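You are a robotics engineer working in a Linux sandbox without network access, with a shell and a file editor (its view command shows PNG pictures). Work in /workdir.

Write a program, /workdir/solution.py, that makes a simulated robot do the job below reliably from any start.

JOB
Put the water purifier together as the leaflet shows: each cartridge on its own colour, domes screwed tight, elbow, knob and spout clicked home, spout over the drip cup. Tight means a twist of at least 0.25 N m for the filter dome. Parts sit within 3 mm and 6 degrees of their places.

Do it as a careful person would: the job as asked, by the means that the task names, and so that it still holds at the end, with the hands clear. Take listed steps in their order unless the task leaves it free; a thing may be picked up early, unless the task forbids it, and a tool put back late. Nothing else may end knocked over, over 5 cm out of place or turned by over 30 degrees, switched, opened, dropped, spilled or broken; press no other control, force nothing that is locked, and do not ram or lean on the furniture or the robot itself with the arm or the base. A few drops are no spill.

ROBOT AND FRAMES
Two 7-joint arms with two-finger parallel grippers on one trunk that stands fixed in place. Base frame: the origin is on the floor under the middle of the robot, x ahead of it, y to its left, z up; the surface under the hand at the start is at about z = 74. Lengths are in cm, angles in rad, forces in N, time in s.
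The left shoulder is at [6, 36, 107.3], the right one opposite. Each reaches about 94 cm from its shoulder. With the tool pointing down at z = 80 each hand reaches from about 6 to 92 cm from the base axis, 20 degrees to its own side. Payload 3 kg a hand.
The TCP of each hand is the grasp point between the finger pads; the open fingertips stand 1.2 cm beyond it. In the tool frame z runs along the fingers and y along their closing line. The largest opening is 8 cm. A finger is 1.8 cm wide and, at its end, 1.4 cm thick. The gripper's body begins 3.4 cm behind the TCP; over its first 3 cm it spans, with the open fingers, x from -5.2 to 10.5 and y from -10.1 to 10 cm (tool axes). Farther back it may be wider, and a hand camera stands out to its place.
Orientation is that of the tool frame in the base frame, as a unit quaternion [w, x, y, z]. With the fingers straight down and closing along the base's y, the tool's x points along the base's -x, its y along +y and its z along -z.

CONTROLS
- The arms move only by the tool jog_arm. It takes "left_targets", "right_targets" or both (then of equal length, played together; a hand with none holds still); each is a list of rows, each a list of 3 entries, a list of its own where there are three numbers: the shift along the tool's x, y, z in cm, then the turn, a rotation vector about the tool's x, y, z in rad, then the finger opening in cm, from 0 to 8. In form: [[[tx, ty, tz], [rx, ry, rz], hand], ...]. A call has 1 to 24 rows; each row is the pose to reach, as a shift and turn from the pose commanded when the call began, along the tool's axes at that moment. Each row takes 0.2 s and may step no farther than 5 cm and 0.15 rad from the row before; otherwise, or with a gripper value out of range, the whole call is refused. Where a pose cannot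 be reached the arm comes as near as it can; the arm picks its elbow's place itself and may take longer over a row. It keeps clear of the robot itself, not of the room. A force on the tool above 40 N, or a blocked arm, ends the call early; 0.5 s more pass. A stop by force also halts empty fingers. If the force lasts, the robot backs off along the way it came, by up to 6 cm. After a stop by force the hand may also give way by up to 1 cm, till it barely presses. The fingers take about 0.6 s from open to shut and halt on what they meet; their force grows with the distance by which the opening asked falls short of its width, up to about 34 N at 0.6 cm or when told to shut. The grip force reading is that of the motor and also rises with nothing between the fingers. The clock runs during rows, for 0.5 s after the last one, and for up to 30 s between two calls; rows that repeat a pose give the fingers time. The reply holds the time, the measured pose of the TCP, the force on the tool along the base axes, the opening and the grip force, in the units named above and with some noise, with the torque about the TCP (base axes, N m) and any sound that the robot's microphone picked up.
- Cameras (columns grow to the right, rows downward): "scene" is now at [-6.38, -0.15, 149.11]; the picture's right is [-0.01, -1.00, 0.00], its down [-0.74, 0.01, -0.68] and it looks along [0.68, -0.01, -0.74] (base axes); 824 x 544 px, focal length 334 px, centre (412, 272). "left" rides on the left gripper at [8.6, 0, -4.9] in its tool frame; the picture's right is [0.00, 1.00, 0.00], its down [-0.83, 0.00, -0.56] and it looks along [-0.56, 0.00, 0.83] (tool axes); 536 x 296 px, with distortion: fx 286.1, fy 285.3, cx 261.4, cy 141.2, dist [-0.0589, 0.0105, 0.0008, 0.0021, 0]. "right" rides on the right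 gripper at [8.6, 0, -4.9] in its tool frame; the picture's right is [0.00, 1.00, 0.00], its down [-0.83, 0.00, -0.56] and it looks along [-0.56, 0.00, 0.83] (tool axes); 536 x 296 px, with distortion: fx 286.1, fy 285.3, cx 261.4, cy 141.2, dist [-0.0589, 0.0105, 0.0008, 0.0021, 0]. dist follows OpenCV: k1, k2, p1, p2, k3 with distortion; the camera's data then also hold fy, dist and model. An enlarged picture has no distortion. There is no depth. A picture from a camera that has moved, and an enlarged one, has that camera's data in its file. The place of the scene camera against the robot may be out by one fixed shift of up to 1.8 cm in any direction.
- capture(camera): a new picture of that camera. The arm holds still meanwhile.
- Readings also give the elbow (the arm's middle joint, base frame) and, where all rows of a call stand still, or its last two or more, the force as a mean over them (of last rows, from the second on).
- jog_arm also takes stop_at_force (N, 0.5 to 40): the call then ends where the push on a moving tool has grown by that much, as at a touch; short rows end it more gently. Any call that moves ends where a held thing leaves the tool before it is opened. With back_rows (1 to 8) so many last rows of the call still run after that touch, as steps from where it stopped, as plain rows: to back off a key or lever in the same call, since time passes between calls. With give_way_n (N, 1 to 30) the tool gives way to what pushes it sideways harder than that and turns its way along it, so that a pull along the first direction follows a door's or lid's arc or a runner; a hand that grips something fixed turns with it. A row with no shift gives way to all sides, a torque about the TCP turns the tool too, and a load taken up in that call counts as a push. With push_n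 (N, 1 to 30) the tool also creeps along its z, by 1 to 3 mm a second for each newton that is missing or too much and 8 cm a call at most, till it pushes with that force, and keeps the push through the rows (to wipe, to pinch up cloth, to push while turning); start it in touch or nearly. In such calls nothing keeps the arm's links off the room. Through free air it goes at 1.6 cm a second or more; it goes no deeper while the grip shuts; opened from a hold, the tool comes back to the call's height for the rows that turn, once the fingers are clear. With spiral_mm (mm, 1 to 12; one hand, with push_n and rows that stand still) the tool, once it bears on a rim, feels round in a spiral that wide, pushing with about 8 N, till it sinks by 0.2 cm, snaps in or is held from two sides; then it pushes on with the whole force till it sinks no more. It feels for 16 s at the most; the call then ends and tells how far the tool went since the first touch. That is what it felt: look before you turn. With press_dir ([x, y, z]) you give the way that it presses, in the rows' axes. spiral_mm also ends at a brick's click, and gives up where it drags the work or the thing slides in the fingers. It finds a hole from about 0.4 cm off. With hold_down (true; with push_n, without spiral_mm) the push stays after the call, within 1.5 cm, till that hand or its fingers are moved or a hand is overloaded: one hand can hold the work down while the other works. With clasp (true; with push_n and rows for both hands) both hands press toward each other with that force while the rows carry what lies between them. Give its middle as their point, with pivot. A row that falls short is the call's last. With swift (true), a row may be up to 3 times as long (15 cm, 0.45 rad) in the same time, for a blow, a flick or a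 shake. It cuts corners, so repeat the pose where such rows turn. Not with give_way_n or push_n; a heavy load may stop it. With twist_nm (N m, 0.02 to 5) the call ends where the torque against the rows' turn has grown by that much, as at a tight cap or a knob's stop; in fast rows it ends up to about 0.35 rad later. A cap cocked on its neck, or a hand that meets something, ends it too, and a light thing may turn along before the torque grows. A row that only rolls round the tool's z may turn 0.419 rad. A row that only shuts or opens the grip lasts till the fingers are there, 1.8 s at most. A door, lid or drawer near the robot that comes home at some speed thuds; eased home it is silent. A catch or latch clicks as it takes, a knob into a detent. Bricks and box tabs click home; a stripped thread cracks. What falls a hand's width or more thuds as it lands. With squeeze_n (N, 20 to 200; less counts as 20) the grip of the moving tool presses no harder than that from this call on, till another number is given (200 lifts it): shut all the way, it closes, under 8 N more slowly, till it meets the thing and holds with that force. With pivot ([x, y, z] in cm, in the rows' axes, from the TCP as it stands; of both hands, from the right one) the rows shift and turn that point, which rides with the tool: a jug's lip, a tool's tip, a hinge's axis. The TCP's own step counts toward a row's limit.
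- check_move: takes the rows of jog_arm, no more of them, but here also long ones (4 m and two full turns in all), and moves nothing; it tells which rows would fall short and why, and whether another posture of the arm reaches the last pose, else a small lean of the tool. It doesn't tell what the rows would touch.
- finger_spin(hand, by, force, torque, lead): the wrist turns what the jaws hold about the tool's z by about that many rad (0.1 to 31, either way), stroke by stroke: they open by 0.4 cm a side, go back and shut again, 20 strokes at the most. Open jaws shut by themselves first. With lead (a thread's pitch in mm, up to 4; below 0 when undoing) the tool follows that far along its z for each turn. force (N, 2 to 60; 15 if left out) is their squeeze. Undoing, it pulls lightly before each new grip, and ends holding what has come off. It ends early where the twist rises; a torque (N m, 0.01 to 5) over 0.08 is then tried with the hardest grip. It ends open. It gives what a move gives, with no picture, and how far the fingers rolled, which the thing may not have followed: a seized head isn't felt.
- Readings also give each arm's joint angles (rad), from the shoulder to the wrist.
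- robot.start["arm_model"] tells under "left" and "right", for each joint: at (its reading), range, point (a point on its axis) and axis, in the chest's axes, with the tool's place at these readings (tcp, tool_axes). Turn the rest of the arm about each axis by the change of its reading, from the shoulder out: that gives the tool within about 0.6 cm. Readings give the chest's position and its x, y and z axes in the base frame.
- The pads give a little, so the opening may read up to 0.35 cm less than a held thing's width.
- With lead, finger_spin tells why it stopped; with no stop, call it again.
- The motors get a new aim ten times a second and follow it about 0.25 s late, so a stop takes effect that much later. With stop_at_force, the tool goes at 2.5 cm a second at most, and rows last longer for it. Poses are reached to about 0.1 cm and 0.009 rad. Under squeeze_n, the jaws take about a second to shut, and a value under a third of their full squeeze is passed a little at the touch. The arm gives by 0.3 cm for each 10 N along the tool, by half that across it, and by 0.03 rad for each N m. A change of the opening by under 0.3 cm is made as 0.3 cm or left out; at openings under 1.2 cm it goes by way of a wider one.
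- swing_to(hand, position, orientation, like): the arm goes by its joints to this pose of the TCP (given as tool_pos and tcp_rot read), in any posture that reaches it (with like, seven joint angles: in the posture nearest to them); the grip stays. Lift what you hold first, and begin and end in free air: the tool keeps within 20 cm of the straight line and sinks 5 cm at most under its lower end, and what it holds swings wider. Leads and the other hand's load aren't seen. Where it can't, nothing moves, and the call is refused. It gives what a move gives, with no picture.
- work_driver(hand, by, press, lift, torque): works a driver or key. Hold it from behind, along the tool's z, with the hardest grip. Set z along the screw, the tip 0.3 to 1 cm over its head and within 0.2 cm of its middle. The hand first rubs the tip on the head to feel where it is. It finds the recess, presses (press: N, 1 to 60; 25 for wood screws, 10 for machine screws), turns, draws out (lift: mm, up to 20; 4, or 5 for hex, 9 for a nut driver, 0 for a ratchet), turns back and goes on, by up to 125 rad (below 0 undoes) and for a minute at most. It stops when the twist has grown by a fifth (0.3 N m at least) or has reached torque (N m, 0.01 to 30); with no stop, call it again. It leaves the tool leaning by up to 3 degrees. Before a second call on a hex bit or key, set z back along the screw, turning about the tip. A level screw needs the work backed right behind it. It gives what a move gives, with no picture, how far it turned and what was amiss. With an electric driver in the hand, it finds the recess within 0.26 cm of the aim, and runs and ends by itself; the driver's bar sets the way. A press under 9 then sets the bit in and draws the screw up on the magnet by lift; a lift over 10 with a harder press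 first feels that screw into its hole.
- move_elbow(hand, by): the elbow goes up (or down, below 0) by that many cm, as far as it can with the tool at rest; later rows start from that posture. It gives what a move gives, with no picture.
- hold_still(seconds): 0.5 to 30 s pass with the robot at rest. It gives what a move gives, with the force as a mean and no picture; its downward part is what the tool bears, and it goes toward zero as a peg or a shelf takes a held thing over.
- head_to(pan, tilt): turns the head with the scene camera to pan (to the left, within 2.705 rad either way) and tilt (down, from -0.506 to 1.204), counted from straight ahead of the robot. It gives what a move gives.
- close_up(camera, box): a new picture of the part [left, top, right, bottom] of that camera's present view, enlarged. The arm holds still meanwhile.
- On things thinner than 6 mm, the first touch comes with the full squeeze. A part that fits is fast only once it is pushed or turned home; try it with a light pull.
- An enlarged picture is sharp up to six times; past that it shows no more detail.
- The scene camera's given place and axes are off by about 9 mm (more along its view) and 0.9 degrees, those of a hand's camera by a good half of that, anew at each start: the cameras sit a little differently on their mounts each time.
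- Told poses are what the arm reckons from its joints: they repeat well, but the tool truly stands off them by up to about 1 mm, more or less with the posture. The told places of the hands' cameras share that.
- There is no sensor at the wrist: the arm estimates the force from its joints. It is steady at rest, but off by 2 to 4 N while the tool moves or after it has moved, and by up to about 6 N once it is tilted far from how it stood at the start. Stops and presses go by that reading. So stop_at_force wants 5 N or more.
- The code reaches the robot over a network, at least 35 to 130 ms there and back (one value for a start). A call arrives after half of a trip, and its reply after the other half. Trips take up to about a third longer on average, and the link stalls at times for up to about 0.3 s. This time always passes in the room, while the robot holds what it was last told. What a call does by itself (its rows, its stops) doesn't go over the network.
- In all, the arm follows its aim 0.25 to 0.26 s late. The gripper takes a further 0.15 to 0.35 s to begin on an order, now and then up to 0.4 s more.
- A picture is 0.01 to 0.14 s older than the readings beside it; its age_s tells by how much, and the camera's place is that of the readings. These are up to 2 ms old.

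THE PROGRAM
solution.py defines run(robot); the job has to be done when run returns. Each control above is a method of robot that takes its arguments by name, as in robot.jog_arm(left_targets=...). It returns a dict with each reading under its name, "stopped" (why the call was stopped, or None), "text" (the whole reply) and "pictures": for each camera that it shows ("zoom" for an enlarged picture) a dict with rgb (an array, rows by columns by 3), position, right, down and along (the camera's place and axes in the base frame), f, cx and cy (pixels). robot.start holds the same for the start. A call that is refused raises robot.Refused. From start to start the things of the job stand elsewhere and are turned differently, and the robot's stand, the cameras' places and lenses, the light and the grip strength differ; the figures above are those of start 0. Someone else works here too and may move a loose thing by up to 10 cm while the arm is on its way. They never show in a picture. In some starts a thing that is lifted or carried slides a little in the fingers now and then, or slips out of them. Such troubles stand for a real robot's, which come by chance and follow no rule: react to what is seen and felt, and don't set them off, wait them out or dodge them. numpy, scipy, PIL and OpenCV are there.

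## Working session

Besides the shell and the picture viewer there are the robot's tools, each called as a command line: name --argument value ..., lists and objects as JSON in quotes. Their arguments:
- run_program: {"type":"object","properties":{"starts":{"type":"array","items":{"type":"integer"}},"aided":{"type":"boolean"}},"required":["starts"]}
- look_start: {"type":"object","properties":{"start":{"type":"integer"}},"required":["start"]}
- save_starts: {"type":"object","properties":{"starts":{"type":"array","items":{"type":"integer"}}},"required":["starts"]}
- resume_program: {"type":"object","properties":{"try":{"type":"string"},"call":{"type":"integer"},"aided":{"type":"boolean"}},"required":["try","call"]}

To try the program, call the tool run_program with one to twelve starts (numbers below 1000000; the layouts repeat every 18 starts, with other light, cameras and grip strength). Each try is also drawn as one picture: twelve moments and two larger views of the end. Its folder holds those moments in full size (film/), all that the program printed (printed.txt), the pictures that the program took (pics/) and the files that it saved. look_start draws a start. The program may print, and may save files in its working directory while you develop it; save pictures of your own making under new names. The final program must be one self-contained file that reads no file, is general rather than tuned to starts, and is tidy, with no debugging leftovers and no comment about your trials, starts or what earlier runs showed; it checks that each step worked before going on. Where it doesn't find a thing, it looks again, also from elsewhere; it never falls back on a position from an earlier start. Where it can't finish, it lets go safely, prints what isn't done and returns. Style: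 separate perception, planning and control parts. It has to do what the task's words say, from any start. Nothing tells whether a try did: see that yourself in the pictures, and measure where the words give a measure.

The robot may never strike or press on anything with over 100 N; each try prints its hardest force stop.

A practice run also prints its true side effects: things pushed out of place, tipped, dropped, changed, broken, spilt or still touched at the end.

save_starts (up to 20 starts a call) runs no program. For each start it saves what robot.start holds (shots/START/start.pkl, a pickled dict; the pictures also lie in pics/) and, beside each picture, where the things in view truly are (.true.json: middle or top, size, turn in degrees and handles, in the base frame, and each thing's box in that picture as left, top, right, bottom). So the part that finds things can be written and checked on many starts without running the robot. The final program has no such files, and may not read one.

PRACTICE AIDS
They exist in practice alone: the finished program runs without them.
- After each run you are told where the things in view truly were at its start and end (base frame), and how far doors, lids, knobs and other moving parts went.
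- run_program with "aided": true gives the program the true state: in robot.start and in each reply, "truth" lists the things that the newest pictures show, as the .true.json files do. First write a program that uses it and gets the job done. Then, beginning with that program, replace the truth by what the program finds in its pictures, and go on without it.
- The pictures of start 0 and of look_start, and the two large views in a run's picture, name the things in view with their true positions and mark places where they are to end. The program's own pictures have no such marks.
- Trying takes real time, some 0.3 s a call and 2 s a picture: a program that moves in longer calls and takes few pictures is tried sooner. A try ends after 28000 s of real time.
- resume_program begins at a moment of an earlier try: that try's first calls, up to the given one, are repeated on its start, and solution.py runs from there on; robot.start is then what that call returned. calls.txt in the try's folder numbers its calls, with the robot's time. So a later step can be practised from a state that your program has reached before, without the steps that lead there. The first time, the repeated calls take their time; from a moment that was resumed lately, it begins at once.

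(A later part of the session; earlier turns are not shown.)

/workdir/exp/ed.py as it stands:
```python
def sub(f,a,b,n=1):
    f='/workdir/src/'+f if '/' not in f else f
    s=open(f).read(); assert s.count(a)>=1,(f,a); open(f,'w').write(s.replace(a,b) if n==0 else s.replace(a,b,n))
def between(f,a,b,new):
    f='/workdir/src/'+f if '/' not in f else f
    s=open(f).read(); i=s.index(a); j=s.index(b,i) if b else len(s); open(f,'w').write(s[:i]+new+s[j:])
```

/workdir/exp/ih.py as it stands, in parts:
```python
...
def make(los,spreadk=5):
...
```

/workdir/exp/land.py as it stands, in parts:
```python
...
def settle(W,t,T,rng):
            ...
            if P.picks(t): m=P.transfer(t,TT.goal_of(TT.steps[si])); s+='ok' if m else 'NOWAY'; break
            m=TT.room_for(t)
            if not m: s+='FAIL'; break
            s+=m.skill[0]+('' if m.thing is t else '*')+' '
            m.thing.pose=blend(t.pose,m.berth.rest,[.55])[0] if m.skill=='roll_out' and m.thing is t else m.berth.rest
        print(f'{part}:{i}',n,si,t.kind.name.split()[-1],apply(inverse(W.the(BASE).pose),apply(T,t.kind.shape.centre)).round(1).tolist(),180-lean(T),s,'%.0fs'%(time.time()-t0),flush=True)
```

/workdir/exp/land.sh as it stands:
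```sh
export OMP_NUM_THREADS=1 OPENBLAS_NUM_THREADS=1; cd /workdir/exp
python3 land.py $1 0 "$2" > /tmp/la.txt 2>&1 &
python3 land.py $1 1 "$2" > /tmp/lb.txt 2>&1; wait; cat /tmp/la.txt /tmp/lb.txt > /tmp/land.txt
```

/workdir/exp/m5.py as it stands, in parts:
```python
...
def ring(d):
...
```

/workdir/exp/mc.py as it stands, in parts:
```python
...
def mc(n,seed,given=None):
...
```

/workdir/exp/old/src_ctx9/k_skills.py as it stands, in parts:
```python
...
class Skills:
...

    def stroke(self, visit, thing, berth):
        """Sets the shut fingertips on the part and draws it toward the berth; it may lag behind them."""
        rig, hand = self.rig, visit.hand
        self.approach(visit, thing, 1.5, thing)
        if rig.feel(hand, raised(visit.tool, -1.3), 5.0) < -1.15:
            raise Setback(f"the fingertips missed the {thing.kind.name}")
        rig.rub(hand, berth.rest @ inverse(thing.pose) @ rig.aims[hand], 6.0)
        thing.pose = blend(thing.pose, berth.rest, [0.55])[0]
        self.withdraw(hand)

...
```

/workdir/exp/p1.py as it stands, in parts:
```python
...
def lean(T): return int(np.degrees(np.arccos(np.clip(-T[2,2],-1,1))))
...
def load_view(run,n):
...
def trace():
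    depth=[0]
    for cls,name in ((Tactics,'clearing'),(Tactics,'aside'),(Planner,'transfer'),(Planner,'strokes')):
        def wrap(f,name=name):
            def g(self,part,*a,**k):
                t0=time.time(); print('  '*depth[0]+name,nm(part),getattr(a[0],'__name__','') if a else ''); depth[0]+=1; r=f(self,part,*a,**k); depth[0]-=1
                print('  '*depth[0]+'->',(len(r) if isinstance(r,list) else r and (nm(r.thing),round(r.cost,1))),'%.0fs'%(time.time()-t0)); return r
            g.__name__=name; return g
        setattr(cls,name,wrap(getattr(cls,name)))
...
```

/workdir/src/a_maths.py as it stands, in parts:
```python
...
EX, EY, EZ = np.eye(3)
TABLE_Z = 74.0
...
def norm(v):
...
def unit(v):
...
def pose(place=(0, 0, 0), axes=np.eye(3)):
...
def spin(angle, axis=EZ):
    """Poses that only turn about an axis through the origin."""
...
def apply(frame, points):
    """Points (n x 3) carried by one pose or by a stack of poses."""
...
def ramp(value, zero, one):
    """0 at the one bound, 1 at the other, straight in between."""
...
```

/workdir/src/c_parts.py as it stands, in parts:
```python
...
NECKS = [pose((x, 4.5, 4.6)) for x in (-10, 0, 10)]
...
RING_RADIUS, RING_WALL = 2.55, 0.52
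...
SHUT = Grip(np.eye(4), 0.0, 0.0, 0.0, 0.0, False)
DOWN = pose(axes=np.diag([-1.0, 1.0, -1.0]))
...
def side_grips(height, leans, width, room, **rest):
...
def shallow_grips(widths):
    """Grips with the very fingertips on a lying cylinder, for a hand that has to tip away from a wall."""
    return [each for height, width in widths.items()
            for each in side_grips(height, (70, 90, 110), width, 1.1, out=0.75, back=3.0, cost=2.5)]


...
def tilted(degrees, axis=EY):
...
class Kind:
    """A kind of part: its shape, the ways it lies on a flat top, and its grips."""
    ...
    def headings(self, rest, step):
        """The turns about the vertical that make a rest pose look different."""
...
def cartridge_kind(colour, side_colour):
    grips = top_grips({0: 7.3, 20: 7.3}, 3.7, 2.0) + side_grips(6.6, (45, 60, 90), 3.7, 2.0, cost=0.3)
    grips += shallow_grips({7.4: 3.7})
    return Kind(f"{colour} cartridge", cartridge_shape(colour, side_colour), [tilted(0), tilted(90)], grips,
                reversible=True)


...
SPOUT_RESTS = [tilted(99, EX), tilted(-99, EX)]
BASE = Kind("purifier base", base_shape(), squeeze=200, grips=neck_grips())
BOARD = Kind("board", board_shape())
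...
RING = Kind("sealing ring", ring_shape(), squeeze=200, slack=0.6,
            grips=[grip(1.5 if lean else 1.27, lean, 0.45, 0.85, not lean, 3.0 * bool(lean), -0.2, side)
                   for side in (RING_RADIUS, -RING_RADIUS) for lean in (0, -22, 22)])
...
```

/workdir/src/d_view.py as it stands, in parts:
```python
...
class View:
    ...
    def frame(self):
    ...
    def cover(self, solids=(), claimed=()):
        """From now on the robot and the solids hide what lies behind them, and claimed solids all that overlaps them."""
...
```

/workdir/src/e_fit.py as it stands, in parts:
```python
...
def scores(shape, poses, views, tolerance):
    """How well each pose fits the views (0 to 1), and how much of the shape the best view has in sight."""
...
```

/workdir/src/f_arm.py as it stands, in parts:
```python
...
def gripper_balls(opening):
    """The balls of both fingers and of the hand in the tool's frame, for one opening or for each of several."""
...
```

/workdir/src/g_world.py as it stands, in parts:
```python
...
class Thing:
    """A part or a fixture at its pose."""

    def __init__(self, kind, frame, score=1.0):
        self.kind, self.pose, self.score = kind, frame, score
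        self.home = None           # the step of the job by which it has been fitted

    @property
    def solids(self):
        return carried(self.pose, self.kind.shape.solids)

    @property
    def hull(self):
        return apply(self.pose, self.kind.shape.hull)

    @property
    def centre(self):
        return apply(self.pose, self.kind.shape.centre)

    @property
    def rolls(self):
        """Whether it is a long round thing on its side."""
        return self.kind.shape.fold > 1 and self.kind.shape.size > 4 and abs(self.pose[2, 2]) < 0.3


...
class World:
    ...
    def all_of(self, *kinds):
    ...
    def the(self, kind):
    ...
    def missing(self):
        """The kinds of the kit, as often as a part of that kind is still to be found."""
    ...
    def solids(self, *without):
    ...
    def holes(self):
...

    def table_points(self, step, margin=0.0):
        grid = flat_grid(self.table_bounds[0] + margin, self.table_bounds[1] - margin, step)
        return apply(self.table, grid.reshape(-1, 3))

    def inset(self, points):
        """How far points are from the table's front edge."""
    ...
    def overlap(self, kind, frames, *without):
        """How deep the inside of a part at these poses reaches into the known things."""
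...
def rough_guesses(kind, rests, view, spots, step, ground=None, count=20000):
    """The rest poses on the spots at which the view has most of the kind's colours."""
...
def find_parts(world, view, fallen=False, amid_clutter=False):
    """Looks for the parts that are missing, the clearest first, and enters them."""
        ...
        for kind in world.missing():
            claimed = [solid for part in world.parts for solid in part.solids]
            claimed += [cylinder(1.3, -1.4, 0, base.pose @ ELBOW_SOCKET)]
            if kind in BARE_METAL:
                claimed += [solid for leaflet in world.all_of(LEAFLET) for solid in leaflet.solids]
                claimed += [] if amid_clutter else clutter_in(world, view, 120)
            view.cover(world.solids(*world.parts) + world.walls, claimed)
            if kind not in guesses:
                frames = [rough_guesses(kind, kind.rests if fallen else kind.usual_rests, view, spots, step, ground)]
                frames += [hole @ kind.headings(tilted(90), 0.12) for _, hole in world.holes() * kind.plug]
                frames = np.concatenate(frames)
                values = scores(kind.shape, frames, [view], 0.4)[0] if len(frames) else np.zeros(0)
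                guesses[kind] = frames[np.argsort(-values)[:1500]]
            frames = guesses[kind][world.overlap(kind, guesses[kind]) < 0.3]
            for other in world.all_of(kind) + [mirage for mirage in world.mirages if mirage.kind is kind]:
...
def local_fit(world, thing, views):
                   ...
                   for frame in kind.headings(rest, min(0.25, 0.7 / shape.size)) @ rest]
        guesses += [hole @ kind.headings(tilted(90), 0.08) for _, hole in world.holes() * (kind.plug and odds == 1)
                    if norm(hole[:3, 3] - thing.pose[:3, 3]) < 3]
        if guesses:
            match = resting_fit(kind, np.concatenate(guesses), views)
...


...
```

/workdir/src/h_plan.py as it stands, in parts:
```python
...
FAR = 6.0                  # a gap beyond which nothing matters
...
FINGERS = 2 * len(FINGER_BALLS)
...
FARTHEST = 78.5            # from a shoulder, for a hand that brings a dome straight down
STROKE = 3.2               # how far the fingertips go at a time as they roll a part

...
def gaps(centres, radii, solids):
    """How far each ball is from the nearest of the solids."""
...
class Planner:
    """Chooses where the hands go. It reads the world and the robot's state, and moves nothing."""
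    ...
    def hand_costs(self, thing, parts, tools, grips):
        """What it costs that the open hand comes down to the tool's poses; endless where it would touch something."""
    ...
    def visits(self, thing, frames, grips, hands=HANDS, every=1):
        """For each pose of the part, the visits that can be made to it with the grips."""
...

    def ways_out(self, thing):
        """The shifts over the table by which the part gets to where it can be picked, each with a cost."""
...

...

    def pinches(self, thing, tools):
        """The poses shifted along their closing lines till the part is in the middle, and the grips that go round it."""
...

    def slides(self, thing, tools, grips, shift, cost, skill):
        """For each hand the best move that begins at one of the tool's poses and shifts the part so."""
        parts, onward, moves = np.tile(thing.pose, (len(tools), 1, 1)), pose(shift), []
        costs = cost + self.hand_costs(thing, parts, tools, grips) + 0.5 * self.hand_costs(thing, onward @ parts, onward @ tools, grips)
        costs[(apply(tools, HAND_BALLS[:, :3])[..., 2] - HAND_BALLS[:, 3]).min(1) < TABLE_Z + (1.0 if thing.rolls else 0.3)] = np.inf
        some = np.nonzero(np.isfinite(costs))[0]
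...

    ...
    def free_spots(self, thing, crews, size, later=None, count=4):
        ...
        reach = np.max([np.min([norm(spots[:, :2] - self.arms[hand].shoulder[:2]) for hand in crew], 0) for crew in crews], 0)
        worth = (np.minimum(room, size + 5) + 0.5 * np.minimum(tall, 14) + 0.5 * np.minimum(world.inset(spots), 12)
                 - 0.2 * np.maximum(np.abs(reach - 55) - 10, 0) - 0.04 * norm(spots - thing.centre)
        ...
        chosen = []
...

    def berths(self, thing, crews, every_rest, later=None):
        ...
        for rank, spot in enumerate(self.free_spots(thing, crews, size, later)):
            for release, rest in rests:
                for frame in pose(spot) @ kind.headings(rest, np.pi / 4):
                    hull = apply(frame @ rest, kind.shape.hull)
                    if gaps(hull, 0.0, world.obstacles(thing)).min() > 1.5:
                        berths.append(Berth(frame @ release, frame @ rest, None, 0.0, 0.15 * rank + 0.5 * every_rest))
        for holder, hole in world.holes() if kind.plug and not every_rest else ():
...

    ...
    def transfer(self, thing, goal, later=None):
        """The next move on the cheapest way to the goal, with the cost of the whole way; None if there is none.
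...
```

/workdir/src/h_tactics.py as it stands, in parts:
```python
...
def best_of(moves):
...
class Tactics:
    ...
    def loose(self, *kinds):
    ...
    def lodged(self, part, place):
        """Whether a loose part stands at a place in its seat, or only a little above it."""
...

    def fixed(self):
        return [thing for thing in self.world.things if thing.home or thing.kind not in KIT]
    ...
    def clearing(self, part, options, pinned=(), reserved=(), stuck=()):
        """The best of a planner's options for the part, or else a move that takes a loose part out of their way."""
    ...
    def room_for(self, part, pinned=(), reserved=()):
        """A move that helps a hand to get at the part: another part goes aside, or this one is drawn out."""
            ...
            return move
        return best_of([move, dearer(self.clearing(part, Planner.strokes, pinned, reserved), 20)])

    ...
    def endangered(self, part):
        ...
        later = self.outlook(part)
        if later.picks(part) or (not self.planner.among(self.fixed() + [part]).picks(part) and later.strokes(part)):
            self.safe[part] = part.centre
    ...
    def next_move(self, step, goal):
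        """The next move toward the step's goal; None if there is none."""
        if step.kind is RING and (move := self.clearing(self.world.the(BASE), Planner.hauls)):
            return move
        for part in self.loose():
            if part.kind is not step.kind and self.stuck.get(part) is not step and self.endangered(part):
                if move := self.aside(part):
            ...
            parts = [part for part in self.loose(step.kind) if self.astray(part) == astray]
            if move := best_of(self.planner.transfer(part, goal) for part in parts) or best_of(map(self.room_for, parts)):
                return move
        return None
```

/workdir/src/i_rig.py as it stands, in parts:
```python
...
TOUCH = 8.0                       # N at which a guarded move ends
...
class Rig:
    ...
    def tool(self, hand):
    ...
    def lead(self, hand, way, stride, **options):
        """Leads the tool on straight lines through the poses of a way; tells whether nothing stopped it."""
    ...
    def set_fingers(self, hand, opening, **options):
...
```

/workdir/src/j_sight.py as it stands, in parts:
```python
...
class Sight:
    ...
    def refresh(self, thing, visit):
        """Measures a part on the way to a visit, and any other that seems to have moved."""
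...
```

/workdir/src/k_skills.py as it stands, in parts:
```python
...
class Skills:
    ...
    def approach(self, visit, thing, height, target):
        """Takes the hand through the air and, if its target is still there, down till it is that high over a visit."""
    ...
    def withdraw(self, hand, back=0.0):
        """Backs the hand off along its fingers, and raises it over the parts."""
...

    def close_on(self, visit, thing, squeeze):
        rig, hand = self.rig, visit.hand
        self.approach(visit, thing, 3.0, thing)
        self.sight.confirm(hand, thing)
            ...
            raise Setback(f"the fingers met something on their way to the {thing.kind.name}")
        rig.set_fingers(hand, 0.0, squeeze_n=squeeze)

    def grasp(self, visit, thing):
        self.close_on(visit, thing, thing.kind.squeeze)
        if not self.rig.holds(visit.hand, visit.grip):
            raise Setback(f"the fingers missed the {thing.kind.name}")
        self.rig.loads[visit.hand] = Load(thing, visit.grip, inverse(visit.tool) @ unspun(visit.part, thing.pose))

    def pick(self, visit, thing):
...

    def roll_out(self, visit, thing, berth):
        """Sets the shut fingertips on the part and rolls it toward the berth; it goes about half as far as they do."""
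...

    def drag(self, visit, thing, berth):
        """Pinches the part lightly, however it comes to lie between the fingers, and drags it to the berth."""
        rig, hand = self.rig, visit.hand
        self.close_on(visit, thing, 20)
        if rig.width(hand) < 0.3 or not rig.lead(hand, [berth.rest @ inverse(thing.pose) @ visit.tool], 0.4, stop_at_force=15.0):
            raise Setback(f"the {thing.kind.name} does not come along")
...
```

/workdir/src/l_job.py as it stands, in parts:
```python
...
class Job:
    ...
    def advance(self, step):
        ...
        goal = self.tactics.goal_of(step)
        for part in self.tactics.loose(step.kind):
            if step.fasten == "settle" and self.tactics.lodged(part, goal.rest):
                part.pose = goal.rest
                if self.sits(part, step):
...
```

```bash
cd /workdir && awk 'NR>286' runs/042_start143/log.txt | grep -E "SETBACK|PLAN|find.*ring 0\.[3-9]|inspect.*ring|check.*ring"  | cut -c1-170 | head -14; sed -n 1,216p src/e_fit.py | grep -nE "^def |^class |\"\"\"" | head -60
```

```text
 734 SETBACK no sealing ring can be seen
 903 SETBACK no sealing ring can be seen
 973 find #123 sealing ring 0.55 sh0.97 sn0.73 e5386799 [72.57, -31.37, 77.8] tilt 16 
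 981 inspect #125 sealing ring 0.68 sh0.94 sn0.58 e9867799 [72.66, -31.42, 77.98] tilt 21 
 984 PLAN sealing ring | sealing ring 21.6 right grip 6 lean 22 drag ([72.5, -34.3, 77.7], None) clock 521.1
1005 SETBACK the sealing ring does not come along
1044 inspect #131 sealing ring 0.60 sh0.66 sn0.76 e8998799 [72.48, -31.19, 77.07] tilt 1 
1045 SETBACK no sealing ring can be taken to its place
1077 check #136 sealing ring 0.74 sh0.74 sn0.90 e9899999 [72.53, -31.18, 77.05] tilt 1 moved [0.01, 0.05, -0.01, 0.55, -0.56, 0.0]
1088 PLAN white cartridge | white cartridge 1.1 right grip 0 lean 1 carry goal clock 578.4
1172 PLAN black cartridge | black cartridge 5.3 left grip 2 lean 20 carry ([59.1, 2.4, 74.0], None) clock 622.6
1246 PLAN black cartridge | black cartridge 0.9 right grip 0 lean 1 carry goal clock 663.0
1323 PLAN orange cartridge | orange cartridge 1.0 right grip 0 lean 1 carry goal clock 699.9
1399 PLAN stopper | stopper 1.6 right grip 1 lean 20 carry goal clock 734.9
31:def likeness(view, tones, colours):
32:    """How well tones from the view fit colours (given by their numbers), from 0 to 1."""
38:def evidence(shape, poses, view, tolerance):
39:    """For each pose the support by each sector of the edges, by skin and by halo, and the share of each that is in sight."""
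58:def scores(shape, poses, views, tolerance):
59:    """How well each pose fits the views (0 to 1), and how much of the shape the best view has in sight."""
72:def distinct(shape, poses, values, count, apart):
73:    """The best poses that differ from each other by that much at some point of the shape."""
84:def climb(shape, poses, views, spread, tolerances, crowd=100):
85:    """Improves each pose by sampling round it; the spread gives shifts and turns along the base's axes."""
102:def sightings(shape, frame, view, reach):
103:    """Finds the shape's edges in the view, within reach of where the pose puts them."""
128:def misses(frame, seen):
129:    """By how many cm the shape's edges miss the edges that were seen."""
133:def offset_of(frame, reference, centre):
134:    """The shift of the centre and the turn that lead from the reference to the pose."""
138:def misplacement(shape, frame, place):
139:    """The shift and the turn by which a pose is off a place, leaving out turns that do not matter."""
143:def adjust(shape, frame, all_seen, prior, spread, tolerance, camera=None):
144:    """The pose that best explains the sightings; with a camera, its mount's error is found as well."""
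166:def refine(shape, frame, views, spread, prior=None, reaches=(0.25, 0.15, 0.08, 0.06), camera=None):
167:    """Fits the pose finely to the edges in the views; it may stray from the prior by about the spread."""
175:def edge_misses(shape, frame, view, reach):
176:    """By how many cm each edge of the shape misses an edge in the view; endless where there is none."""
181:def snugness(shape, frame, views):
182:    """The share of the shape's edges that lie right on an edge in the views."""
188:def closeness(shape, frame, views):
189:    """Like snugness, but fine enough to tell two good fits apart."""
194:def judged(shape, frame, views, tolerance=0.1):
199:def best_fit(shape, guesses, views, spread, count=4):
200:    """The best match that grows from the best few of the guesses, which may be off by the spread."""
210:def wary_fit(shape, expected, guesses, views, spread, widest):
211:    """The match near the expected pose, unless one that grows from the guesses fits the edges clearly better."""
```

```bash
cd /workdir && ./exp/t <<'EOF'
from ed import *
sub('g_world.py','''    def table_points(self, step, margin=0.0):''','''    def perches(self, kind, step):
        """The poses in which a part of the kind stands in a hole or hangs on a neck, turned in such steps."""
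        spins = spin(np.arange(0, 2 * np.pi, step))
        if kind is RING:
            return [self.the(BASE).pose @ neck @ spins @ perch for neck in NECKS for perch in RING_PERCHES]
        return [hole @ spins for _, hole in self.holes() if kind.plug]

    def table_points(self, step, margin=0.0):''')
sub('g_world.py','''                frames = [rough_guesses(kind, kind.rests if fallen else kind.usual_rests, view, spots, step, ground)]
                frames += [hole @ kind.headings(tilted(90), 0.12) for _, hole in world.holes() * kind.plug]
                frames = np.concatenate(frames)
''','''                frames = rough_guesses(kind, kind.rests if fallen else kind.usual_rests, view, spots, step, ground)
                frames = np.concatenate([frames, *world.perches(kind, 0.12) * (fallen or kind.plug)])
''')
sub('g_world.py','''        guesses += [hole @ kind.headings(tilted(90), 0.08) for _, hole in world.holes() * (kind.plug and odds == 1)
                    if norm(hole[:3, 3] - thing.pose[:3, 3]) < 3]
''','''        guesses += [frames for frames in world.perches(kind, 0.08) if odds == 1 and norm((frames[0] - thing.pose)[:3, 3]) < 3]
''')
sub('c_parts.py','''BASE = Kind("purifier base"''','''RING_PERCHES = [pose((aside - RING_RADIUS, 0, 0)) @ tilted(tilt) @ pose(RING_RADIUS * EX)
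                for aside in (0.4, 0.9, 1.5) for tilt in (0, 10, 20)]
BASE = Kind("purifier base"''')
EOF
./exp/t <<'EOF'
from p1 import *
for n in (87,98,123):
    v,W,S,d=load_view('042_start143',n)
    print(n,d['cam'],[k.name for k in W.missing()])
    F=np.concatenate(W.perches(RING,.12)); print('overlap',np.percentile(W.overlap(RING,F[:len(F)]),[10,30,50,70,90]).round(2))
    val,sh=scores(RING.shape,F,[v.cover(W.solids(*W.parts)+W.walls,[s for p in W.parts for s in p.solids])],.4); i=val.argmax(); print(val[i],F[i][:3,3],180-lean(F[i]),W.overlap(RING,F[i]))
    find_parts(W,v,True); print([ (t.centre.round(1),round(t.score,2),180-lean(t.pose)) for t in W.all_of(RING)])
EOF
tail -12 /tmp/devlog.txt
```

```text
87 scene ['sealing ring']
overlap [0.   0.   0.02 0.03 0.04]
0.45214113075809076 [ 72.546 -31.432  77.728] 21 0.03322796822559182
[(array([ 73.1, -21.2,  77.1]), 1.0, 1), (array([ 73.7, -11.2,  77.1]), 1.0, 1), (array([ 72.8, -31.5,  78. ]), 0.34, 21)]
98 right ['sealing ring']
overlap [0.   0.   0.02 0.03 0.04]
0.6028587769896876 [ 72.575 -31.429  77.728] 21 0.033227968225601145
[(array([ 73.1, -21.2,  77.1]), 1.0, 1), (array([ 73.7, -11.2,  77.1]), 1.0, 1), (array([ 72.8, -31.5,  78. ]), 0.39, 23)]
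123 right ['sealing ring']
overlap [0.   0.   0.02 0.03 0.04]
0.8301514132205392 [ 72.546 -31.432  77.728] 21 0.03322796822559182
[(array([ 73.1, -21.2,  77.1]), 1.0, 1), (array([ 73.7, -11.2,  77.1]), 1.0, 1), (array([ 72.7, -31.4,  78. ]), 0.52, 20)]
   1 find #0 sealing ring 0.29 sh0.72 sn0.92 e7503766 [72.76, -31.52, 77.98] tilt 20 
   1 find #0 sealing ring 0.31 sh0.75 sn0.87 e6503669 [72.76, -31.53, 77.99] tilt 20 
   1 find #0 sealing ring 0.34 sh0.75 sn0.87 e7504769 [72.78, -31.53, 77.97] tilt 20 
   1 find #0 sealing ring 0.36 sh0.80 sn0.82 e8874568 [72.79, -31.51, 77.96] tilt 22 
   2 find #0 sealing ring 0.38 sh0.80 sn0.78 e8774678 [72.77, -31.51, 77.97] tilt 22 
   2 find #0 sealing ring 0.39 sh0.80 sn0.82 e8874678 [72.77, -31.51, 77.98] tilt 22 
   2 find #0 sealing ring 0.52 sh1.00 sn0.78 e7884589 [72.66, -31.44, 77.98] tilt 20 
```

```bash
cd /workdir && grep -n -A14 "^def hull_points" src/*.py | cut -c1-170 && grep -nE "^(TOUCH|CAREFUL|CREEPING|GIVE)" src/*.py && sed -n 1,45p src/f_arm.py && cat exp/mc.py
```

```text
src/b_shape.py:39:def hull_points(solid, spacing=2.5):
src/b_shape.py-40-    """Points round the sides of a solid."""
src/b_shape.py-41-    if solid.radius:
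src/b_shape.py-42-        angles = np.linspace(0, 2 * np.pi, 12 if solid.radius > 1 else 6, endpoint=False)
src/b_shape.py-43-        around = solid.radius * np.column_stack([np.cos(angles), np.sin(angles)])
src/b_shape.py-44-    else:
src/b_shape.py-45-        around = solid.half[:2] * np.array([(1, 1), (1, -1), (-1, -1), (-1, 1)])
src/b_shape.py-46-    levels = np.linspace(-solid.half[2], solid.half[2], int(2 * solid.half[2] / spacing) + 2)
src/b_shape.py-47-    return apply(solid.frame, np.array([(x, y, z) for z in levels for x, y in around]))
src/b_shape.py-48-
src/b_shape.py-49-
src/b_shape.py-50-def spread_over(count, total):
src/b_shape.py-51-    return (np.arange(count) * total) // count
src/b_shape.py-52-
src/b_shape.py-53-
src/i_rig.py:5:CAREFUL, CREEPING = 1.3, 0.1      # lengths of a row in cm
src/i_rig.py:6:TOUCH = 8.0                       # N at which a guarded move ends
src/i_rig.py:7:GIVE = 0.05                       # cm by which the arm may give for each N
# ======================================================================================
# The arms: kinematics, and the balls that wrap them
# ======================================================================================

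CAMERA_MOUNT = pose((8.6, 0, -4.9), np.array([(0, 1, 0), (-0.8265, 0, -0.563), (-0.563, 0, 0.8265)]).T)
EASY_POSTURE = np.array([0, 0.1, 0, 2.1, 0, 1.0, -0.8])
JOINT_WEIGHTS = np.array([1.0, 1.0, 1.0, 0.8, 0.5, 0.5, 0.35])

# Balls in the tool's frame as x, y, z and radius: the gripper's body, its block, the camera and the wrist.
HAND_BALLS = np.array([(0, y, -5.6, 2.25) for y in np.linspace(-8.3, 8.3, 11)]
                      + [(0, y, -7.6, 3.2) for y in np.linspace(-7.3, 7.3, 7)]
                      + [(-4.2, y, z, 1.25) for y in (-0.8, 0.8) for z in (-5.9, -7.6)]
                      + [(8.76, 0, -5.15, 1.9), (6.5, 0, -7.0, 1.3), (4.5, 0, -8.5, 1.6), (0, 0, -13, 4.8)]
                      + [(0, y, -12.6, 2.6) for y in (-6.5, 6.5)])
# Balls of one finger, with y counted from its pad.
FINGER_BALLS = np.array([(x, y, 0.9, 0.33) for x in (-0.6, 0, 0.6) for y in (0.33, 1.05)]
                        + [(x, 0.72, 0.0, 0.72) for x in (-0.25, 0.25)]
                        + [(0, 1.0, -1.1, 1.0), (0, 1.45, -2.3, 1.25)])


def gripper_balls(opening):
    """The balls of both fingers and of the hand in the tool's frame, for one opening or for each of several."""
    finger = FINGER_BALLS + np.multiply.outer(opening, [(0, 0.5, 0, 0)])
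    body = np.broadcast_to(HAND_BALLS, np.shape(opening) + HAND_BALLS.shape)
    return np.concatenate([finger, finger * (1, -1, 1, 1), body], -2)


def finger_solids(tool, opening):
    """The fingers as the hand's own camera sees them."""
    solids = []
    for side in (tool, tool @ spin(np.pi)):
        pad = side @ pose((0, opening / 2, 0))
        solids += [cuboid((-0.95, 0, -0.8), (0.95, 1.45, 1.25), pad), cuboid((-1.1, 0.3, -3.4), (1.1, 2.4, -0.8), pad)]
    return solids


def pose_errors(wanted, actual):
    """Shifts in m and turns in rad from the actual poses to the wanted ones."""
    twist = wanted[..., :3, :3] @ np.swapaxes(actual[..., :3, :3], -1, -2)
    sine = (twist - np.swapaxes(twist, -1, -2))[..., (2, 0, 1), (1, 2, 0)] / 2
    angle = np.arctan2(norm(sine), (np.trace(twist, axis1=-2, axis2=-1) - 1) / 2)
    return np.concatenate([(wanted - actual)[..., :3, 3] / 100, unit(sine) * angle[..., None]], -1)


class Arm:
"Monte-Carlo of the tactics: mc.py layouts seeds ; seed 0 = no troubles"
from p1 import *
def free(W,t,T,g=0.2):
    h=apply(T,t.kind.shape.hull); return gaps(h,0.,W.obstacles(t)).min()>g and W.inset(h).min()>0.5 and not (abs((l:=apply(inverse(W.the(LEAFLET).pose),h))[:,0]).min()<22 and l[:,2].min()<0) and all(gaps(o.hull,0.,carried(T,t.kind.shape.solids)).min()>g for o in W.parts if o is not t)
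def mc(n,seed,given=None):
    W=world_of(n); W.paint={0:'white',1:'black',2:'orange'}; S=State(); P=Planner(W,S); TT=Tactics(W,P); out=[]; t0=time.time(); N=0; worst=0
    rng=np.random.default_rng(seed*100+n)
    if n==1: W.things+=[Thing(GRID,pose((20.2,-61.3,74))),Thing(STOPPER,pose((21,-44,74))@STOPPER.rests[0])]
    for i,k in enumerate(W.missing()): W.things.append(Thing(k,W.the(BASE).pose@pose((-12-8*i,-25.5,0))@k.rests[0]))
    W.clutter=[b for b in W.clutter if min(distances(b,t.centre) for t in W.parts)>1]
    if seed:
        for t in W.parts: t.pose=nudged(t.pose,np.r_[rng.normal(size=2)*.12,0,0,0,rng.normal()*.015],t.centre)
        W.walls[0]=W.walls[0]._replace(frame=W.walls[0].frame@pose((0,rng.normal()*.2,0)))
    ev={rng.integers(0,17):'move',rng.integers(0,17):'move',rng.integers(0,17):'drop'} if seed else {}
    if given: W,P,TT=given; S=P.state; ev={}; first=TT.open_steps()[0]
    for si,step in enumerate(TT.steps):
        if given and step is not first: continue
        s=step.kind.name[-5:]+':'; plain=True
        if si in ev:
            t=TT.loose(step.kind)[0] if rng.random()<.7 or ev[si]=='drop' else TT.loose()[rng.integers(len(TT.loose()))]
            for _ in range(200):
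                if ev[si]=='move': a=rng.random()*6.3; T=pose(rng.uniform(4,10)*np.array([np.cos(a),np.sin(a),0]))@t.pose; T=raised(T,74-apply(T,t.kind.shape.hull)[:,2].min())
                else: c=t.centre+rng.random()*(W.the(BASE).centre-t.centre)+rng.normal(size=3)*7; T=pose((*c[:2],74))@spin(rng.random()*6.3)@t.kind.rests[rng.integers(len(t.kind.rests))]
                if free(W,t,T) and not (ev[si]=='move' and t.kind.plug and abs(t.pose[2,2])>.9): t.pose=T; s+='(%s %s)'%(ev[si],t.kind.name[-5:]); break
        for k in range(20):
            goal=TT.goal_of(step); t1=time.time(); m=TT.next_move(step,goal); worst=max(worst,time.time()-t1)
            if m is None or k==19:
                t=TT.loose(step.kind)[0]; plain=False
                if not given: pickle.dump(dict(things=[(x.kind.name,x.pose) for x in W.things],homes=[x.home and [y is x.home for y in TT.steps].index(True) for x in W.things],table=W.table,bounds=W.table_bounds,walls=[tuple(x) for x in W.walls],clutter=[tuple(x) for x in W.clutter]),open(f'/workdir/runs/mc/{n}_{seed}_{si}.pkl','wb'))
                s+='%s#%d(picks %d ends %d at %s tilt %d)'%('LOOP' if m else 'FAIL',si,len(P.picks(t)),len(P.visits(t,goal.release[None],[g for g in t.kind.grips if g.final])[0]),t.centre.round(),180-lean(t.pose)); break
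            t,pick,b=m.thing,m.visit,m.berth; N+=1; S.q[pick.hand]=pick.posture; S.busy_hand=pick.hand
            if t.kind is not step.kind: s+='[%s]'%t.kind.name[-5:]; plain=False
            if m.skill=='roll_out': s+='~%d'%lean(pick.tool); t.pose=blend(t.pose,b.rest,[rng.uniform(.35,.7)])[0]; plain=False; P.failed.append(pick.tool); continue
            if m.skill=='drag': s+='DRAG%d/%.0f'%(lean(pick.tool),norm(b.rest[:3,3]-t.pose[:3,3])); t.pose=b.rest; plain=False; continue
            if t.kind is BASE: s+='HAUL%.1f'%norm(b.rest[:3,3]-t.pose[:3,3]); W.move(t,b.rest); continue
            s+='%s%d%s'%(pick.hand[0],lean(pick.tool),'' if b is goal else 'H' if b.seat else 'T')
            if b is goal: break
            t.pose=b.rest
        t.pose=goal.rest; t.home=step
        if not plain or k>2 or given: out.append(s)
    print(n,seed,'%.0fs max%.0f %dm'%(time.time()-t0,worst,N),' '.join(out),flush=True)
if __name__=='__main__':
    os.makedirs('/workdir/runs/mc',exist_ok=True)
    if sys.argv[1]=='again':
        for f in sorted(glob.glob('/workdir/runs/mc/*.pkl'))[int(sys.argv[2])::2]: print(f[17:],end=' '); mc(0,0,end('mc',f.split('/')[-1]))
        sys.exit()
    for seed in eval(sys.argv[2]):
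        for n in eval(sys.argv[1]): mc(n,seed)
```

```bash
cd /workdir && ./exp/t <<'EOF'
from ed import *
between('h_plan.py','    def ways_out(self, thing):','    def pinches(self, thing, tools):','''    def free_shifts(self, thing):
        """Shifts of the part by direction and length, and which of them it can make."""
        obstacles = self.world.obstacles(thing)
        across = unit(np.cross(thing.pose[:3, 2], EZ)) if thing.rolls else self.world.table[:3, 0]
        ways = apply(spin(np.arange(0, 12, 3 if thing.rolls else 1) * np.pi / 6), across)
        shifts = ways[:, None] * np.array([1.5, 3, 4.5, 6, 8, 10, 13, 16])[:8 if thing.rolls else 6, None]
        room = gaps(apply(pose(shifts), thing.hull), 0.0, obstacles).min(-1)
        least = min(0.3, gaps(thing.hull, 0.0, obstacles).min() - 0.1)
        return shifts, np.logical_and.accumulate((room > least) & (self.world.inset(thing.centre + shifts) > 3), 1)

    def ways_out(self, thing):
        """The shifts over the table by which the part gets to where it can be picked, each with a cost."""
        shifts, free = self.free_shifts(thing)
        costs = np.full(free.shape, np.inf)
        costs[free] = [min((pick.cost for pick in picks), default=np.inf)
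                       for picks in self.visits(thing, pose(shifts[free]) @ thing.pose, thing.kind.grips, every=2)]
        costs += (0.7 if thing.rolls else 0.3) * norm(shifts)
        return [(costs[way].min(), shifts[way, costs[way].argmin()]) for way in np.argsort(costs.min(1))[:4]
                if np.isfinite(costs[way].min())]

    def tiptoes(self, point):
        """Poses of the tool, turned and leaning in many ways, that have the lowest edge of the fingertips at a point."""
        leans = spin(np.radians([0, 15, -15, 22, -22, 30, -30, -35, 45, 55, 62]), EY)
        turns = pose(point, self.world.walls[0].frame[:3, :3]) @ spin(np.arange(24) * np.pi / 12)[:, None] @ leans @ DOWN
        corners = np.multiply.outer(-0.9 * np.sign(np.round(turns[..., 2, 0], 3)), EX) + 1.2 * EZ
        return (turns @ pose(-corners)).reshape(-1, 4, 4)

    def strokes(self, thing):
        """The moves that take a part over the table toward where it can be picked.

        What rolls is rolled under the shut fingertips; anything else is pinched between them and dragged.
        Where neither will do, the part is shoved from behind.
        """
        moves = []
        for cost, shift in self.ways_out(thing) if np.ptp(thing.hull[:, 2]) < 6.5 else ():
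            plumb = thing.core - 0.6 * thing.rolls * unit(shift) + np.arange(8, 0, -0.02)[:, None] * EZ
            top = plumb[np.argmax(gaps(plumb, 0.0, thing.solids) < 0)]
            if thing.rolls and abs(unit(shift) @ thing.pose[:3, 2]) < 0.5:
                tools = self.tiptoes(top + 0.5 * EZ)
                moves += self.slides(thing, tools, [SHUT] * len(tools), STROKE * unit(shift), cost, "roll_out")
            for bite in () if thing.rolls else np.unique(np.minimum((1.3, 0.7), top[2] - TABLE_Z - 0.15)):
                moves += self.slides(thing, *self.pinches(thing, self.tiptoes(top - bite * EZ)), shift, cost - bite, "drag")
            moves += self.shoves(thing, min(norm(shift), 6) * unit(shift), cost + 6)
        return moves

    def shoves(self, thing, shift, cost=0.0):
        """The moves that shift a part by pushing it from behind with the shut fingertips."""
        low, high = thing.hull[:, 2].min(), thing.hull[:, 2].max()
        heights = np.unique(np.maximum([thing.core[2] - 0.5, high - 0.9], low + 0.25))
        tools = np.vstack([self.tiptoes((*thing.core[:2], height)) for height in heights])
        ways, fingers = pose(np.arange(-10, 0, 0.25)[:, None, None] * unit(shift)) @ tools, gripper_balls(0.0)[:FINGERS]
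        touches = gaps(apply(ways, fingers[:, :3]), fingers[:, 3], thing.solids).min(-1) < 0
        tools = (pose(-RUN_UP * unit(shift)) @ ways[touches.argmax(0), np.arange(len(tools))])[touches.any(0)]
        return self.slides(thing, tools, [SHUT] * len(tools), shift + RUN_UP * unit(shift), cost, "shove") if len(tools) else []

    def nudges(self, thing):
        """Short shoves away from what stands round the part, for when no better place for it is known."""
        shifts, free = self.free_shifts(thing)
        shifts = shifts[np.arange(len(shifts)), free[:, 1].astype(int)][free[:, 0]]
        room = gaps(thing.centre + 4 * EZ + 2 * shifts, 0.0, self.world.obstacles(thing))
        return [move for shift, gap in zip(shifts, room) for move in self.shoves(thing, shift, FAR - gap - norm(shift))]

''')
sub('h_plan.py','''STROKE = 3.2 ''','''RUN_UP = 0.8               # how far from a part the fingertips start to shove it
STROKE = 3.2 ''')
sub('g_world.py','''    @property
    def rolls(self):''','''    @property
    def core(self):
        """A point inside it that is near its point of balance."""
        balance = apply(self.pose, self.kind.shape.balance)
        return min((solid.frame[:3, 3] for solid in self.solids), key=lambda point: norm(point - balance))

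    @property
    def rolls(self):''')
sub('h_plan.py','0.5 * np.minimum(world.inset(spots), 12)','0.5 * np.minimum(world.inset(spots), 22)')
sub('h_plan.py','''            for release, rest in rests:
                for frame''','''            cost = 0.15 * rank + 0.5 * every_rest + 4 * ramp(world.inset(spot), 22, 8)      # what is dropped there may fall off
            for release, rest in rests:
                for frame''')
sub('h_plan.py','None, 0.0, 0.15 * rank + 0.5 * every_rest))','None, 0.0, cost))')
sub('c_parts.py','''    grips += shallow_grips({7.4: 3.7})
''','''    grips += side_grips(7.8, (35, 50, 65), 3.7, 1.0, cost=2.5) + shallow_grips({7.4: 3.7, 4.25: 3.7})
''')
sub('c_parts.py','(70, 90, 110), width, 1.1','(50, 70, 90, 110, 130), width, 1.1')
sub('/workdir/exp/land.py','''            m=TT.room_for(t)
''','''            m=TT.room_for(t)
            if not m: m=TT.clearing(t,Planner.nudges); s+='n'
            if m and m.skill=='shove': P.failed.append(m.visit.tool)
''')
sub('/workdir/exp/land.py','''else m.berth.rest
''','''else m.berth.rest
            if m.skill=='shove': t.pose=settle(W,t,t.pose,np.random.default_rng(k)) if m.thing is t else t.pose
        else: s+='FAILOOP'
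''')
EOF
R=$(grep -E "FAIL|NOWAY" exp/land_base.txt | awk '{print "^"$1" "}' | paste -sd'|'); echo "$R" > /tmp/re.txt; time bash exp/land.sh test "$R"; cut -c1-120 /tmp/land.txt
```

```text
0:1 0 2 ring [7.2, 12.6, 1.1] 18 nFAIL 7s
0:5 0 6 stopper [-5.0, 4.9, 4.0] 125 nFAIL 12s
0:8 0 10 dome [3.9, -1.2, 5.5] 91 s ok 10s
0:20 2 5 cartridge [-5.2, 6.1, 4.6] 91 ns d ok 17s
0:27 2 12 knob [4.4, 2.3, 4.2] 90 ns nFAIL 30s
0:31 2 16 spout [-10.0, 4.1, 4.1] 100 nFAIL 16s
0:32 4 1 ring [-20.1, -17.1, 1.0] 165 ns ns ns ns ns ns ns ns FAILOOP 20s
0:37 4 6 stopper [-5.7, 4.1, 4.0] 45 nFAIL 17s
0:43 4 12 knob [7.8, 0.1, 3.8] 1 s ok 8s
0:67 8 5 cartridge [4.1, 4.9, 4.6] 91 ns ns nFAIL 11s
0:68 8 5 cartridge [5.3, 11.3, 3.5] 117 ns ns nFAIL 11s
0:69 8 6 stopper [5.0, -11.9, 1.2] 125 ns ok 16s
0:70 8 8 stopper [6.2, 4.3, 4.0] 125 nFAIL 11s
0:73 8 11 dome [17.3, -1.9, 4.4] 110 NOWAY 1s
0:74 8 11 dome [26.7, 3.2, 2.8] 90 NOWAY 0s
0:77 8 14 cup [14.0, 9.5, 2.3] 38 nFAIL 9s
0:84 10 5 cartridge [-10.5, 0.1, 4.6] 91 r ok 7s
0:85 10 6 stopper [-11.2, 8.5, 4.1] 1 s ok 6s
0:86 10 8 stopper [0.4, 8.2, 4.0] 126 nFAIL 19s
0:92 10 13 elbow [-6.2, -2.4, 4.4] 90 ns ok 15s
0:108 12 13 elbow [-4.5, -2.8, 3.7] 90 ns ns ns nFAIL 33s
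0:110 12 15 grid [6.8, 0.5, 4.4] 138 s ok 6s
0:121 14 11 dome [12.1, 12.5, 2.7] 91 ok 1s
0:134 16 8 stopper [5.6, 6.4, 4.0] 126 nFAIL 22s
0:135 16 9 dome [1.6, -0.1, 5.5] 91 ns s ok 11s
0:136 16 10 dome [4.4, 12.9, 2.7] 90 s s r ok 12s
1:31 3 16 spout [10.9, 2.3, 4.1] 100 ns ns ns nFAIL 29s
1:34 5 4 cartridge [-9.3, 10.8, 3.8] 58 ok 2s
1:37 5 6 stopper [-6.2, 2.1, 4.0] 129 s ok 15s
1:39 5 9 dome [-2.0, 10.3, 4.7] 91 s r r ok 17s
1:47 5 16 spout [-9.4, -3.9, 4.1] 100 s nFAIL 2s
1:63 7 16 spout [0.5, 3.0, 4.1] 100 ns ns ns nFAIL 26s
1:65 9 2 ring [-0.5, 4.4, 3.4] 8 nFAIL 0s
1:79 9 16 spout [-6.9, 6.9, 9.4] 59 ns nFAIL 19s
1:80 11 1 ring [-6.6, 9.9, 2.0] 42 ns ok 6s
1:100 13 5 cartridge [10.8, 12.7, 1.8] 91 c* s ok 13s
1:104 13 10 dome [0.6, 13.9, 2.7] 90 nFAIL 8s
1:114 15 4 cartridge [-8.6, 12.8, 1.8] 90 ns nFAIL 4s
1:117 15 6 stopper [-5.0, 5.8, 4.0] 126 nFAIL 25s
1:124 15 13 elbow [-6.5, 0.1, 3.7] 90 nFAIL 13s
1:127 15 16 spout [-2.9, -3.6, 4.1] 100 ns ns s ns ok 28s
1:129 17 2 ring [-0.8, 5.1, 4.0] 21 ns nFAIL 1s
1:130 17 4 cartridge [-12.6, 16.6, 1.8] 91 s r s s s s ok 14s
real	5m29.794s
user	9m3.141s
sys	0m3.184s
```

```bash
cd /workdir && ./exp/t <<'EOF'
from ed import *
sub('h_plan.py','''    def pinches(self, thing, tools):''','''    def wipes(self, ring, neck):
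        """The moves that wipe a ring off the top of the neck on which it hangs, so that it falls round it."""
        way = unit((neck - apply(ring.pose, 2 * EZ)) * (1, 1, 0))
        tools = self.tiptoes(neck + 1.75 * way + (RING_WALL + 0.5) * EZ)
        return self.slides(ring, tools, [SHUT] * len(tools), (norm((neck - ring.centre)[:2]) + 0.6) * way, 0.0, "stroke")

    def pinches(self, thing, tools):''')
sub('h_plan.py','"roll_out"','"stroke"',0)
sub('h_plan.py','''        costs = cost + self.hand_costs(thing, parts, tools, grips) + 0.5 * self.hand_costs(thing, onward @ parts, onward @ tools, grips)
''','''        costs = cost + sum(weight * self.hand_costs(thing, pose(share * shift) @ parts, pose(share * shift) @ tools, grips)
                           for share, weight in ((0, 1.0), (0.5, 0.1), (1, 0.4)))
''')
sub('h_plan.py','def strokes(self, thing):','def draws(self, thing):')
sub('h_tactics.py','Planner.strokes','Planner.draws'); sub('h_tactics.py','later.strokes','later.draws')
between('k_skills.py','    def roll_out(self','        rig, hand = self.rig, visit.hand\n        self.approach(visit, thing, 1.5','''    def stroke(self, visit, thing, berth):
        """Sets the shut fingertips on the part and strokes it toward the berth; it goes about half as far as they do."""
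''')
sub('k_skills.py','''    def drag(self, visit, thing, berth):''','''    def shove(self, visit, thing, berth):
        """Sets the shut fingertips down behind the part and pushes it toward the berth, as far as it goes easily."""
        rig, hand, shift = self.rig, visit.hand, (berth.rest - thing.pose)[:3, 3]
        self.reach_for(visit, thing)
        rig.lead(hand, [pose(shift) @ visit.tool], 0.25, stop_at_force=TOUCH)
        gone = (rig.tool(hand) - visit.tool)[:3, 3] @ unit(shift)
        onward = pose(max(gone - RUN_UP, 0) * unit(shift))
        thing.pose = onward @ thing.pose
        self.planner.failed.append(visit.tool)
        rig.lead(hand, [onward @ visit.tool], 0.4)
        self.withdraw(hand)

    def drag(self, visit, thing, berth):''')
sub('k_skills.py','''    def close_on(self, visit, thing, squeeze):''','''    def reach_for(self, visit, thing):''')
sub('k_skills.py','''        rig.set_fingers(hand, 0.0, squeeze_n=squeeze)

    def grasp(self, visit, thing):
        self.close_on(visit, thing, thing.kind.squeeze)
''','''
    def grasp(self, visit, thing):
        self.reach_for(visit, thing)
        self.rig.set_fingers(visit.hand, 0.0, squeeze_n=thing.kind.squeeze)
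''')
sub('k_skills.py','''        self.close_on(visit, thing, 20)
''','''        self.reach_for(visit, thing)
        rig.set_fingers(hand, 0.0, squeeze_n=20)
''')
sub('h_tactics.py','''    def fixed(self):''','''    def hanging(self, step, goal):
        """The loose parts of the step's kind that lie over its seat."""
        return [part for part in self.loose(step.kind) if norm(part.centre[:2] - goal.rest[:2, 3]) < 2]

    def fixed(self):''')
between('h_tactics.py','''        if step.kind is RING and (move''','''        for part in self.loose():
            if part.kind is not step.kind''','''        if step.kind is RING:
            wipes = [move for ring in self.hanging(step, goal) for move in self.planner.wipes(ring, goal.release[:3, 3])]
            if move := best_of(wipes) or self.clearing(self.world.the(BASE), Planner.hauls):
                return move
''')
between('h_tactics.py','''                return move
        return None
''' if False else '''            if move := best_of(self.planner.transfer(part, goal) for part in parts) or''',None,'''            if move := best_of(self.planner.transfer(part, goal) for part in parts) or best_of(map(self.room_for, parts)):
                return move
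        return best_of(self.clearing(part, Planner.nudges) for part in self.loose(step.kind) if not self.planner.picks(part))
''')
sub('l_job.py','''        for part in self.tactics.loose(step.kind):
            if step.fasten == "settle" and self.tactics.lodged(part, goal.rest):
''','''        for part in self.tactics.hanging(step, goal) if step.fasten == "settle" else ():
            self.sight.refresh(part, None)
            if self.tactics.lodged(part, goal.rest):
''')
for f in ('land.py','mc.py'): sub('/workdir/exp/'+f,"'roll_out'","'stroke'",0)
sub('/workdir/exp/p1.py',"'strokes'","'draws'")
sub('/workdir/exp/mc.py',"if m.skill=='drag': s+='DRAG%d/%.0f'%(","if m.skill in ('drag','shove'): s+=m.skill.upper()+'%d/%.0f'%(")
EOF
sed -n 150,166p runs/042_start143/log.txt | cut -c1-200; grep -n "" runs/042_start143/calls.txt | awk -F: '{print $2}' | awk '$2>240 && $2<275' | head -60 | paste -sd' '; sed -n 272,280p runs/042_start141/log.txt | cut -c1-150;  awk '$2>365 && $2<395' runs/042_start141/calls.txt | paste -sd' '
```

```text
 545     jog_a r 9  [53.01, -16.39, 79.71] F [0.8, 0.3, 1.0] w 1.26 M 0.03 
 546 glance #83 sealing ring 0.75 sh1.00 sn0.97 e9999889 [50.58, -15.63, 75.75] tilt 1 moved [-0.03, -0.03, 0.02, -1.22, 0.38, -0.0]
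 549     jog_a r 8 {'stop_at_force': 8.0} [53.04, -16.39, 76.79] F [0.3, -0.8, 1.4] w 1.26 M 0.2 
 552     jog_a r 2 {'squeeze_n': 200} [53.05, -16.39, 76.76] F [0.6, -1.1, 1.3] w 0.48 M 0.19 
 555     jog_a r 3  [53.05, -16.44, 78.19] F [-0.7, -1.6, -0.6] w 0.46 M -0.14 
 558     jog_a r 6  [52.94, -16.41, 91.24] F [0.9, -0.4, -1.0] w 0.46 M -0.08 
 559 in hand #84 sealing ring 0.68 sh0.75 sn0.90 e8999998 [0.01, 2.56, 1.1] tilt 179 moved [0.01, 0.01, 0.09, -0.23, 1.29, 0.0]
 565     jog_a r 9  [73.07, -33.66, 91.38] F [-0.4, -0.8, 0.0] w 0.46 M -0.1 
 566 glance #86 purifier base 0.35 sh0.56 sn0.95 e0987769 [68.61, -20.91, 77.07] tilt 0 moved [-0.02, 0.03, -0.03, -0.15, -0.05, 0.22]
 570     jog_a r 8  [73.06, -33.59, 82.9] F [-0.2, -0.8, 0.6] w 0.0 M 0.11 stopped in row 8 (right hand): the held thing left the tool; the commanded pose is now the measured one
 570 SETBACK the right hand did not get where it should (stopped in row 8 (right hand): the held thing left the tool; the commanded pose is now the measured one)
 571     jog_a r 2  [73.06, -33.62, 82.88] F [-0.2, -0.7, 0.6] w 0.0 M 0.1 
 573     jog_a r 2  [73.06, -33.62, 82.88] F [-0.1, -0.6, 0.7] w 1.3 M 0.12 
 575     jog_a r 3  [73.05, -33.61, 84.42] F [0.0, -0.1, -0.9] w 1.3 M -0.05 
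 577     jog_a r 3  [73.05, -33.62, 91.19] F [0.9, -1.8, -0.6] w 1.3 M -0.02 
 578     jog_a l 1  [36.48, 35.92, 158.22] F [0.2, 2.4, 3.1] w 8.0 M -0.23 
 583     jog_a r 20  [36.64, -36.0, 158.32] F [-0.1, -1.1, 0.8] w 1.3 M 0.02 
164 241.8 s jog_arm 165 241.9 s close_up 166 244.1 s jog_arm 167 245.4 s jog_arm 168 246.6 s jog_arm 169 248.3 s jog_arm 170 248.4 s close_up 171 248.6 s close_up 172 251.1 s jog_arm 173 251.2 s close_up 174 253.1 s jog_arm 175 254.1 s jog_arm 176 255.4 s jog_arm 177 256.6 s jog_arm 178 257.7 s jog_arm 179 258.5 s jog_arm 180 263.1 s jog_arm 181 263.1 s capture 182 263.2 s close_up 183 263.3 s close_up 184 263.3 s close_up 185 263.4 s close_up 186 263.4 s close_up 187 263.5 s close_up 188 269.8 s jog_arm 189 269.8 s close_up 190 271.8 s jog_arm 191 271.8 s close_up
 810 SETBACK the right hand was stopped on its way: stopped in row 12 (right hand): the held thing left the tool; the commanded pose is now the measur
 812     jog_a r 2  [57.88, -24.3, 98.01] F [0.3, 2.0, 0.2] w 0.0 M 0.14 
 813     jog_a r 2  [57.88, -24.3, 98.01] F [0.3, 1.8, 0.2] w 1.3 M 0.15 
 814     jog_a r 1  [57.88, -24.29, 98.01] F [0.2, 1.9, 0.2] w 1.3 M 0.15 
 815     jog_a r 1  [57.88, -24.3, 98.01] F [0.3, 1.8, 0.1] w 1.3 M 0.14 
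 816     jog_a l 1  [36.5, 35.98, 158.14] F [-0.9, 1.3, 0.6] w 8.0 M -0.15 
 821     jog_a r 17  [36.55, -36.07, 158.21] F [-1.1, 0.4, -0.6] w 1.3 M 0.08 
 829 glance #126 purifier base 0.55 sh0.94 sn0.83 e8885779 [57.67, -25.29, 77.1] tilt 0 moved [0.01, 0.02, 0.0, 0.02, -0.07, -0.11]
 829 glance #126 board 0.85 sh1.00 sn0.93 e8999899 [36.91, -28.96, 74.86] tilt 0 moved [0.01, -0.0, -0.02, 0.07, 0.03, 0.04]
268 366.1 s jog_arm 269 367.3 s jog_arm 270 369.2 s jog_arm 271 369.2 s close_up 272 369.5 s close_up 273 372.6 s jog_arm 274 373.6 s jog_arm 275 374.9 s jog_arm 276 375.6 s jog_arm 277 376.4 s jog_arm 278 377.2 s jog_arm 279 381.1 s jog_arm 280 381.2 s capture 281 381.2 s close_up 282 381.3 s close_up 283 381.4 s close_up 284 381.4 s close_up 285 381.5 s close_up 286 381.6 s close_up 287 388.6 s jog_arm 288 388.6 s close_up 289 392.8 s jog_arm 290 392.8 s close_up
```

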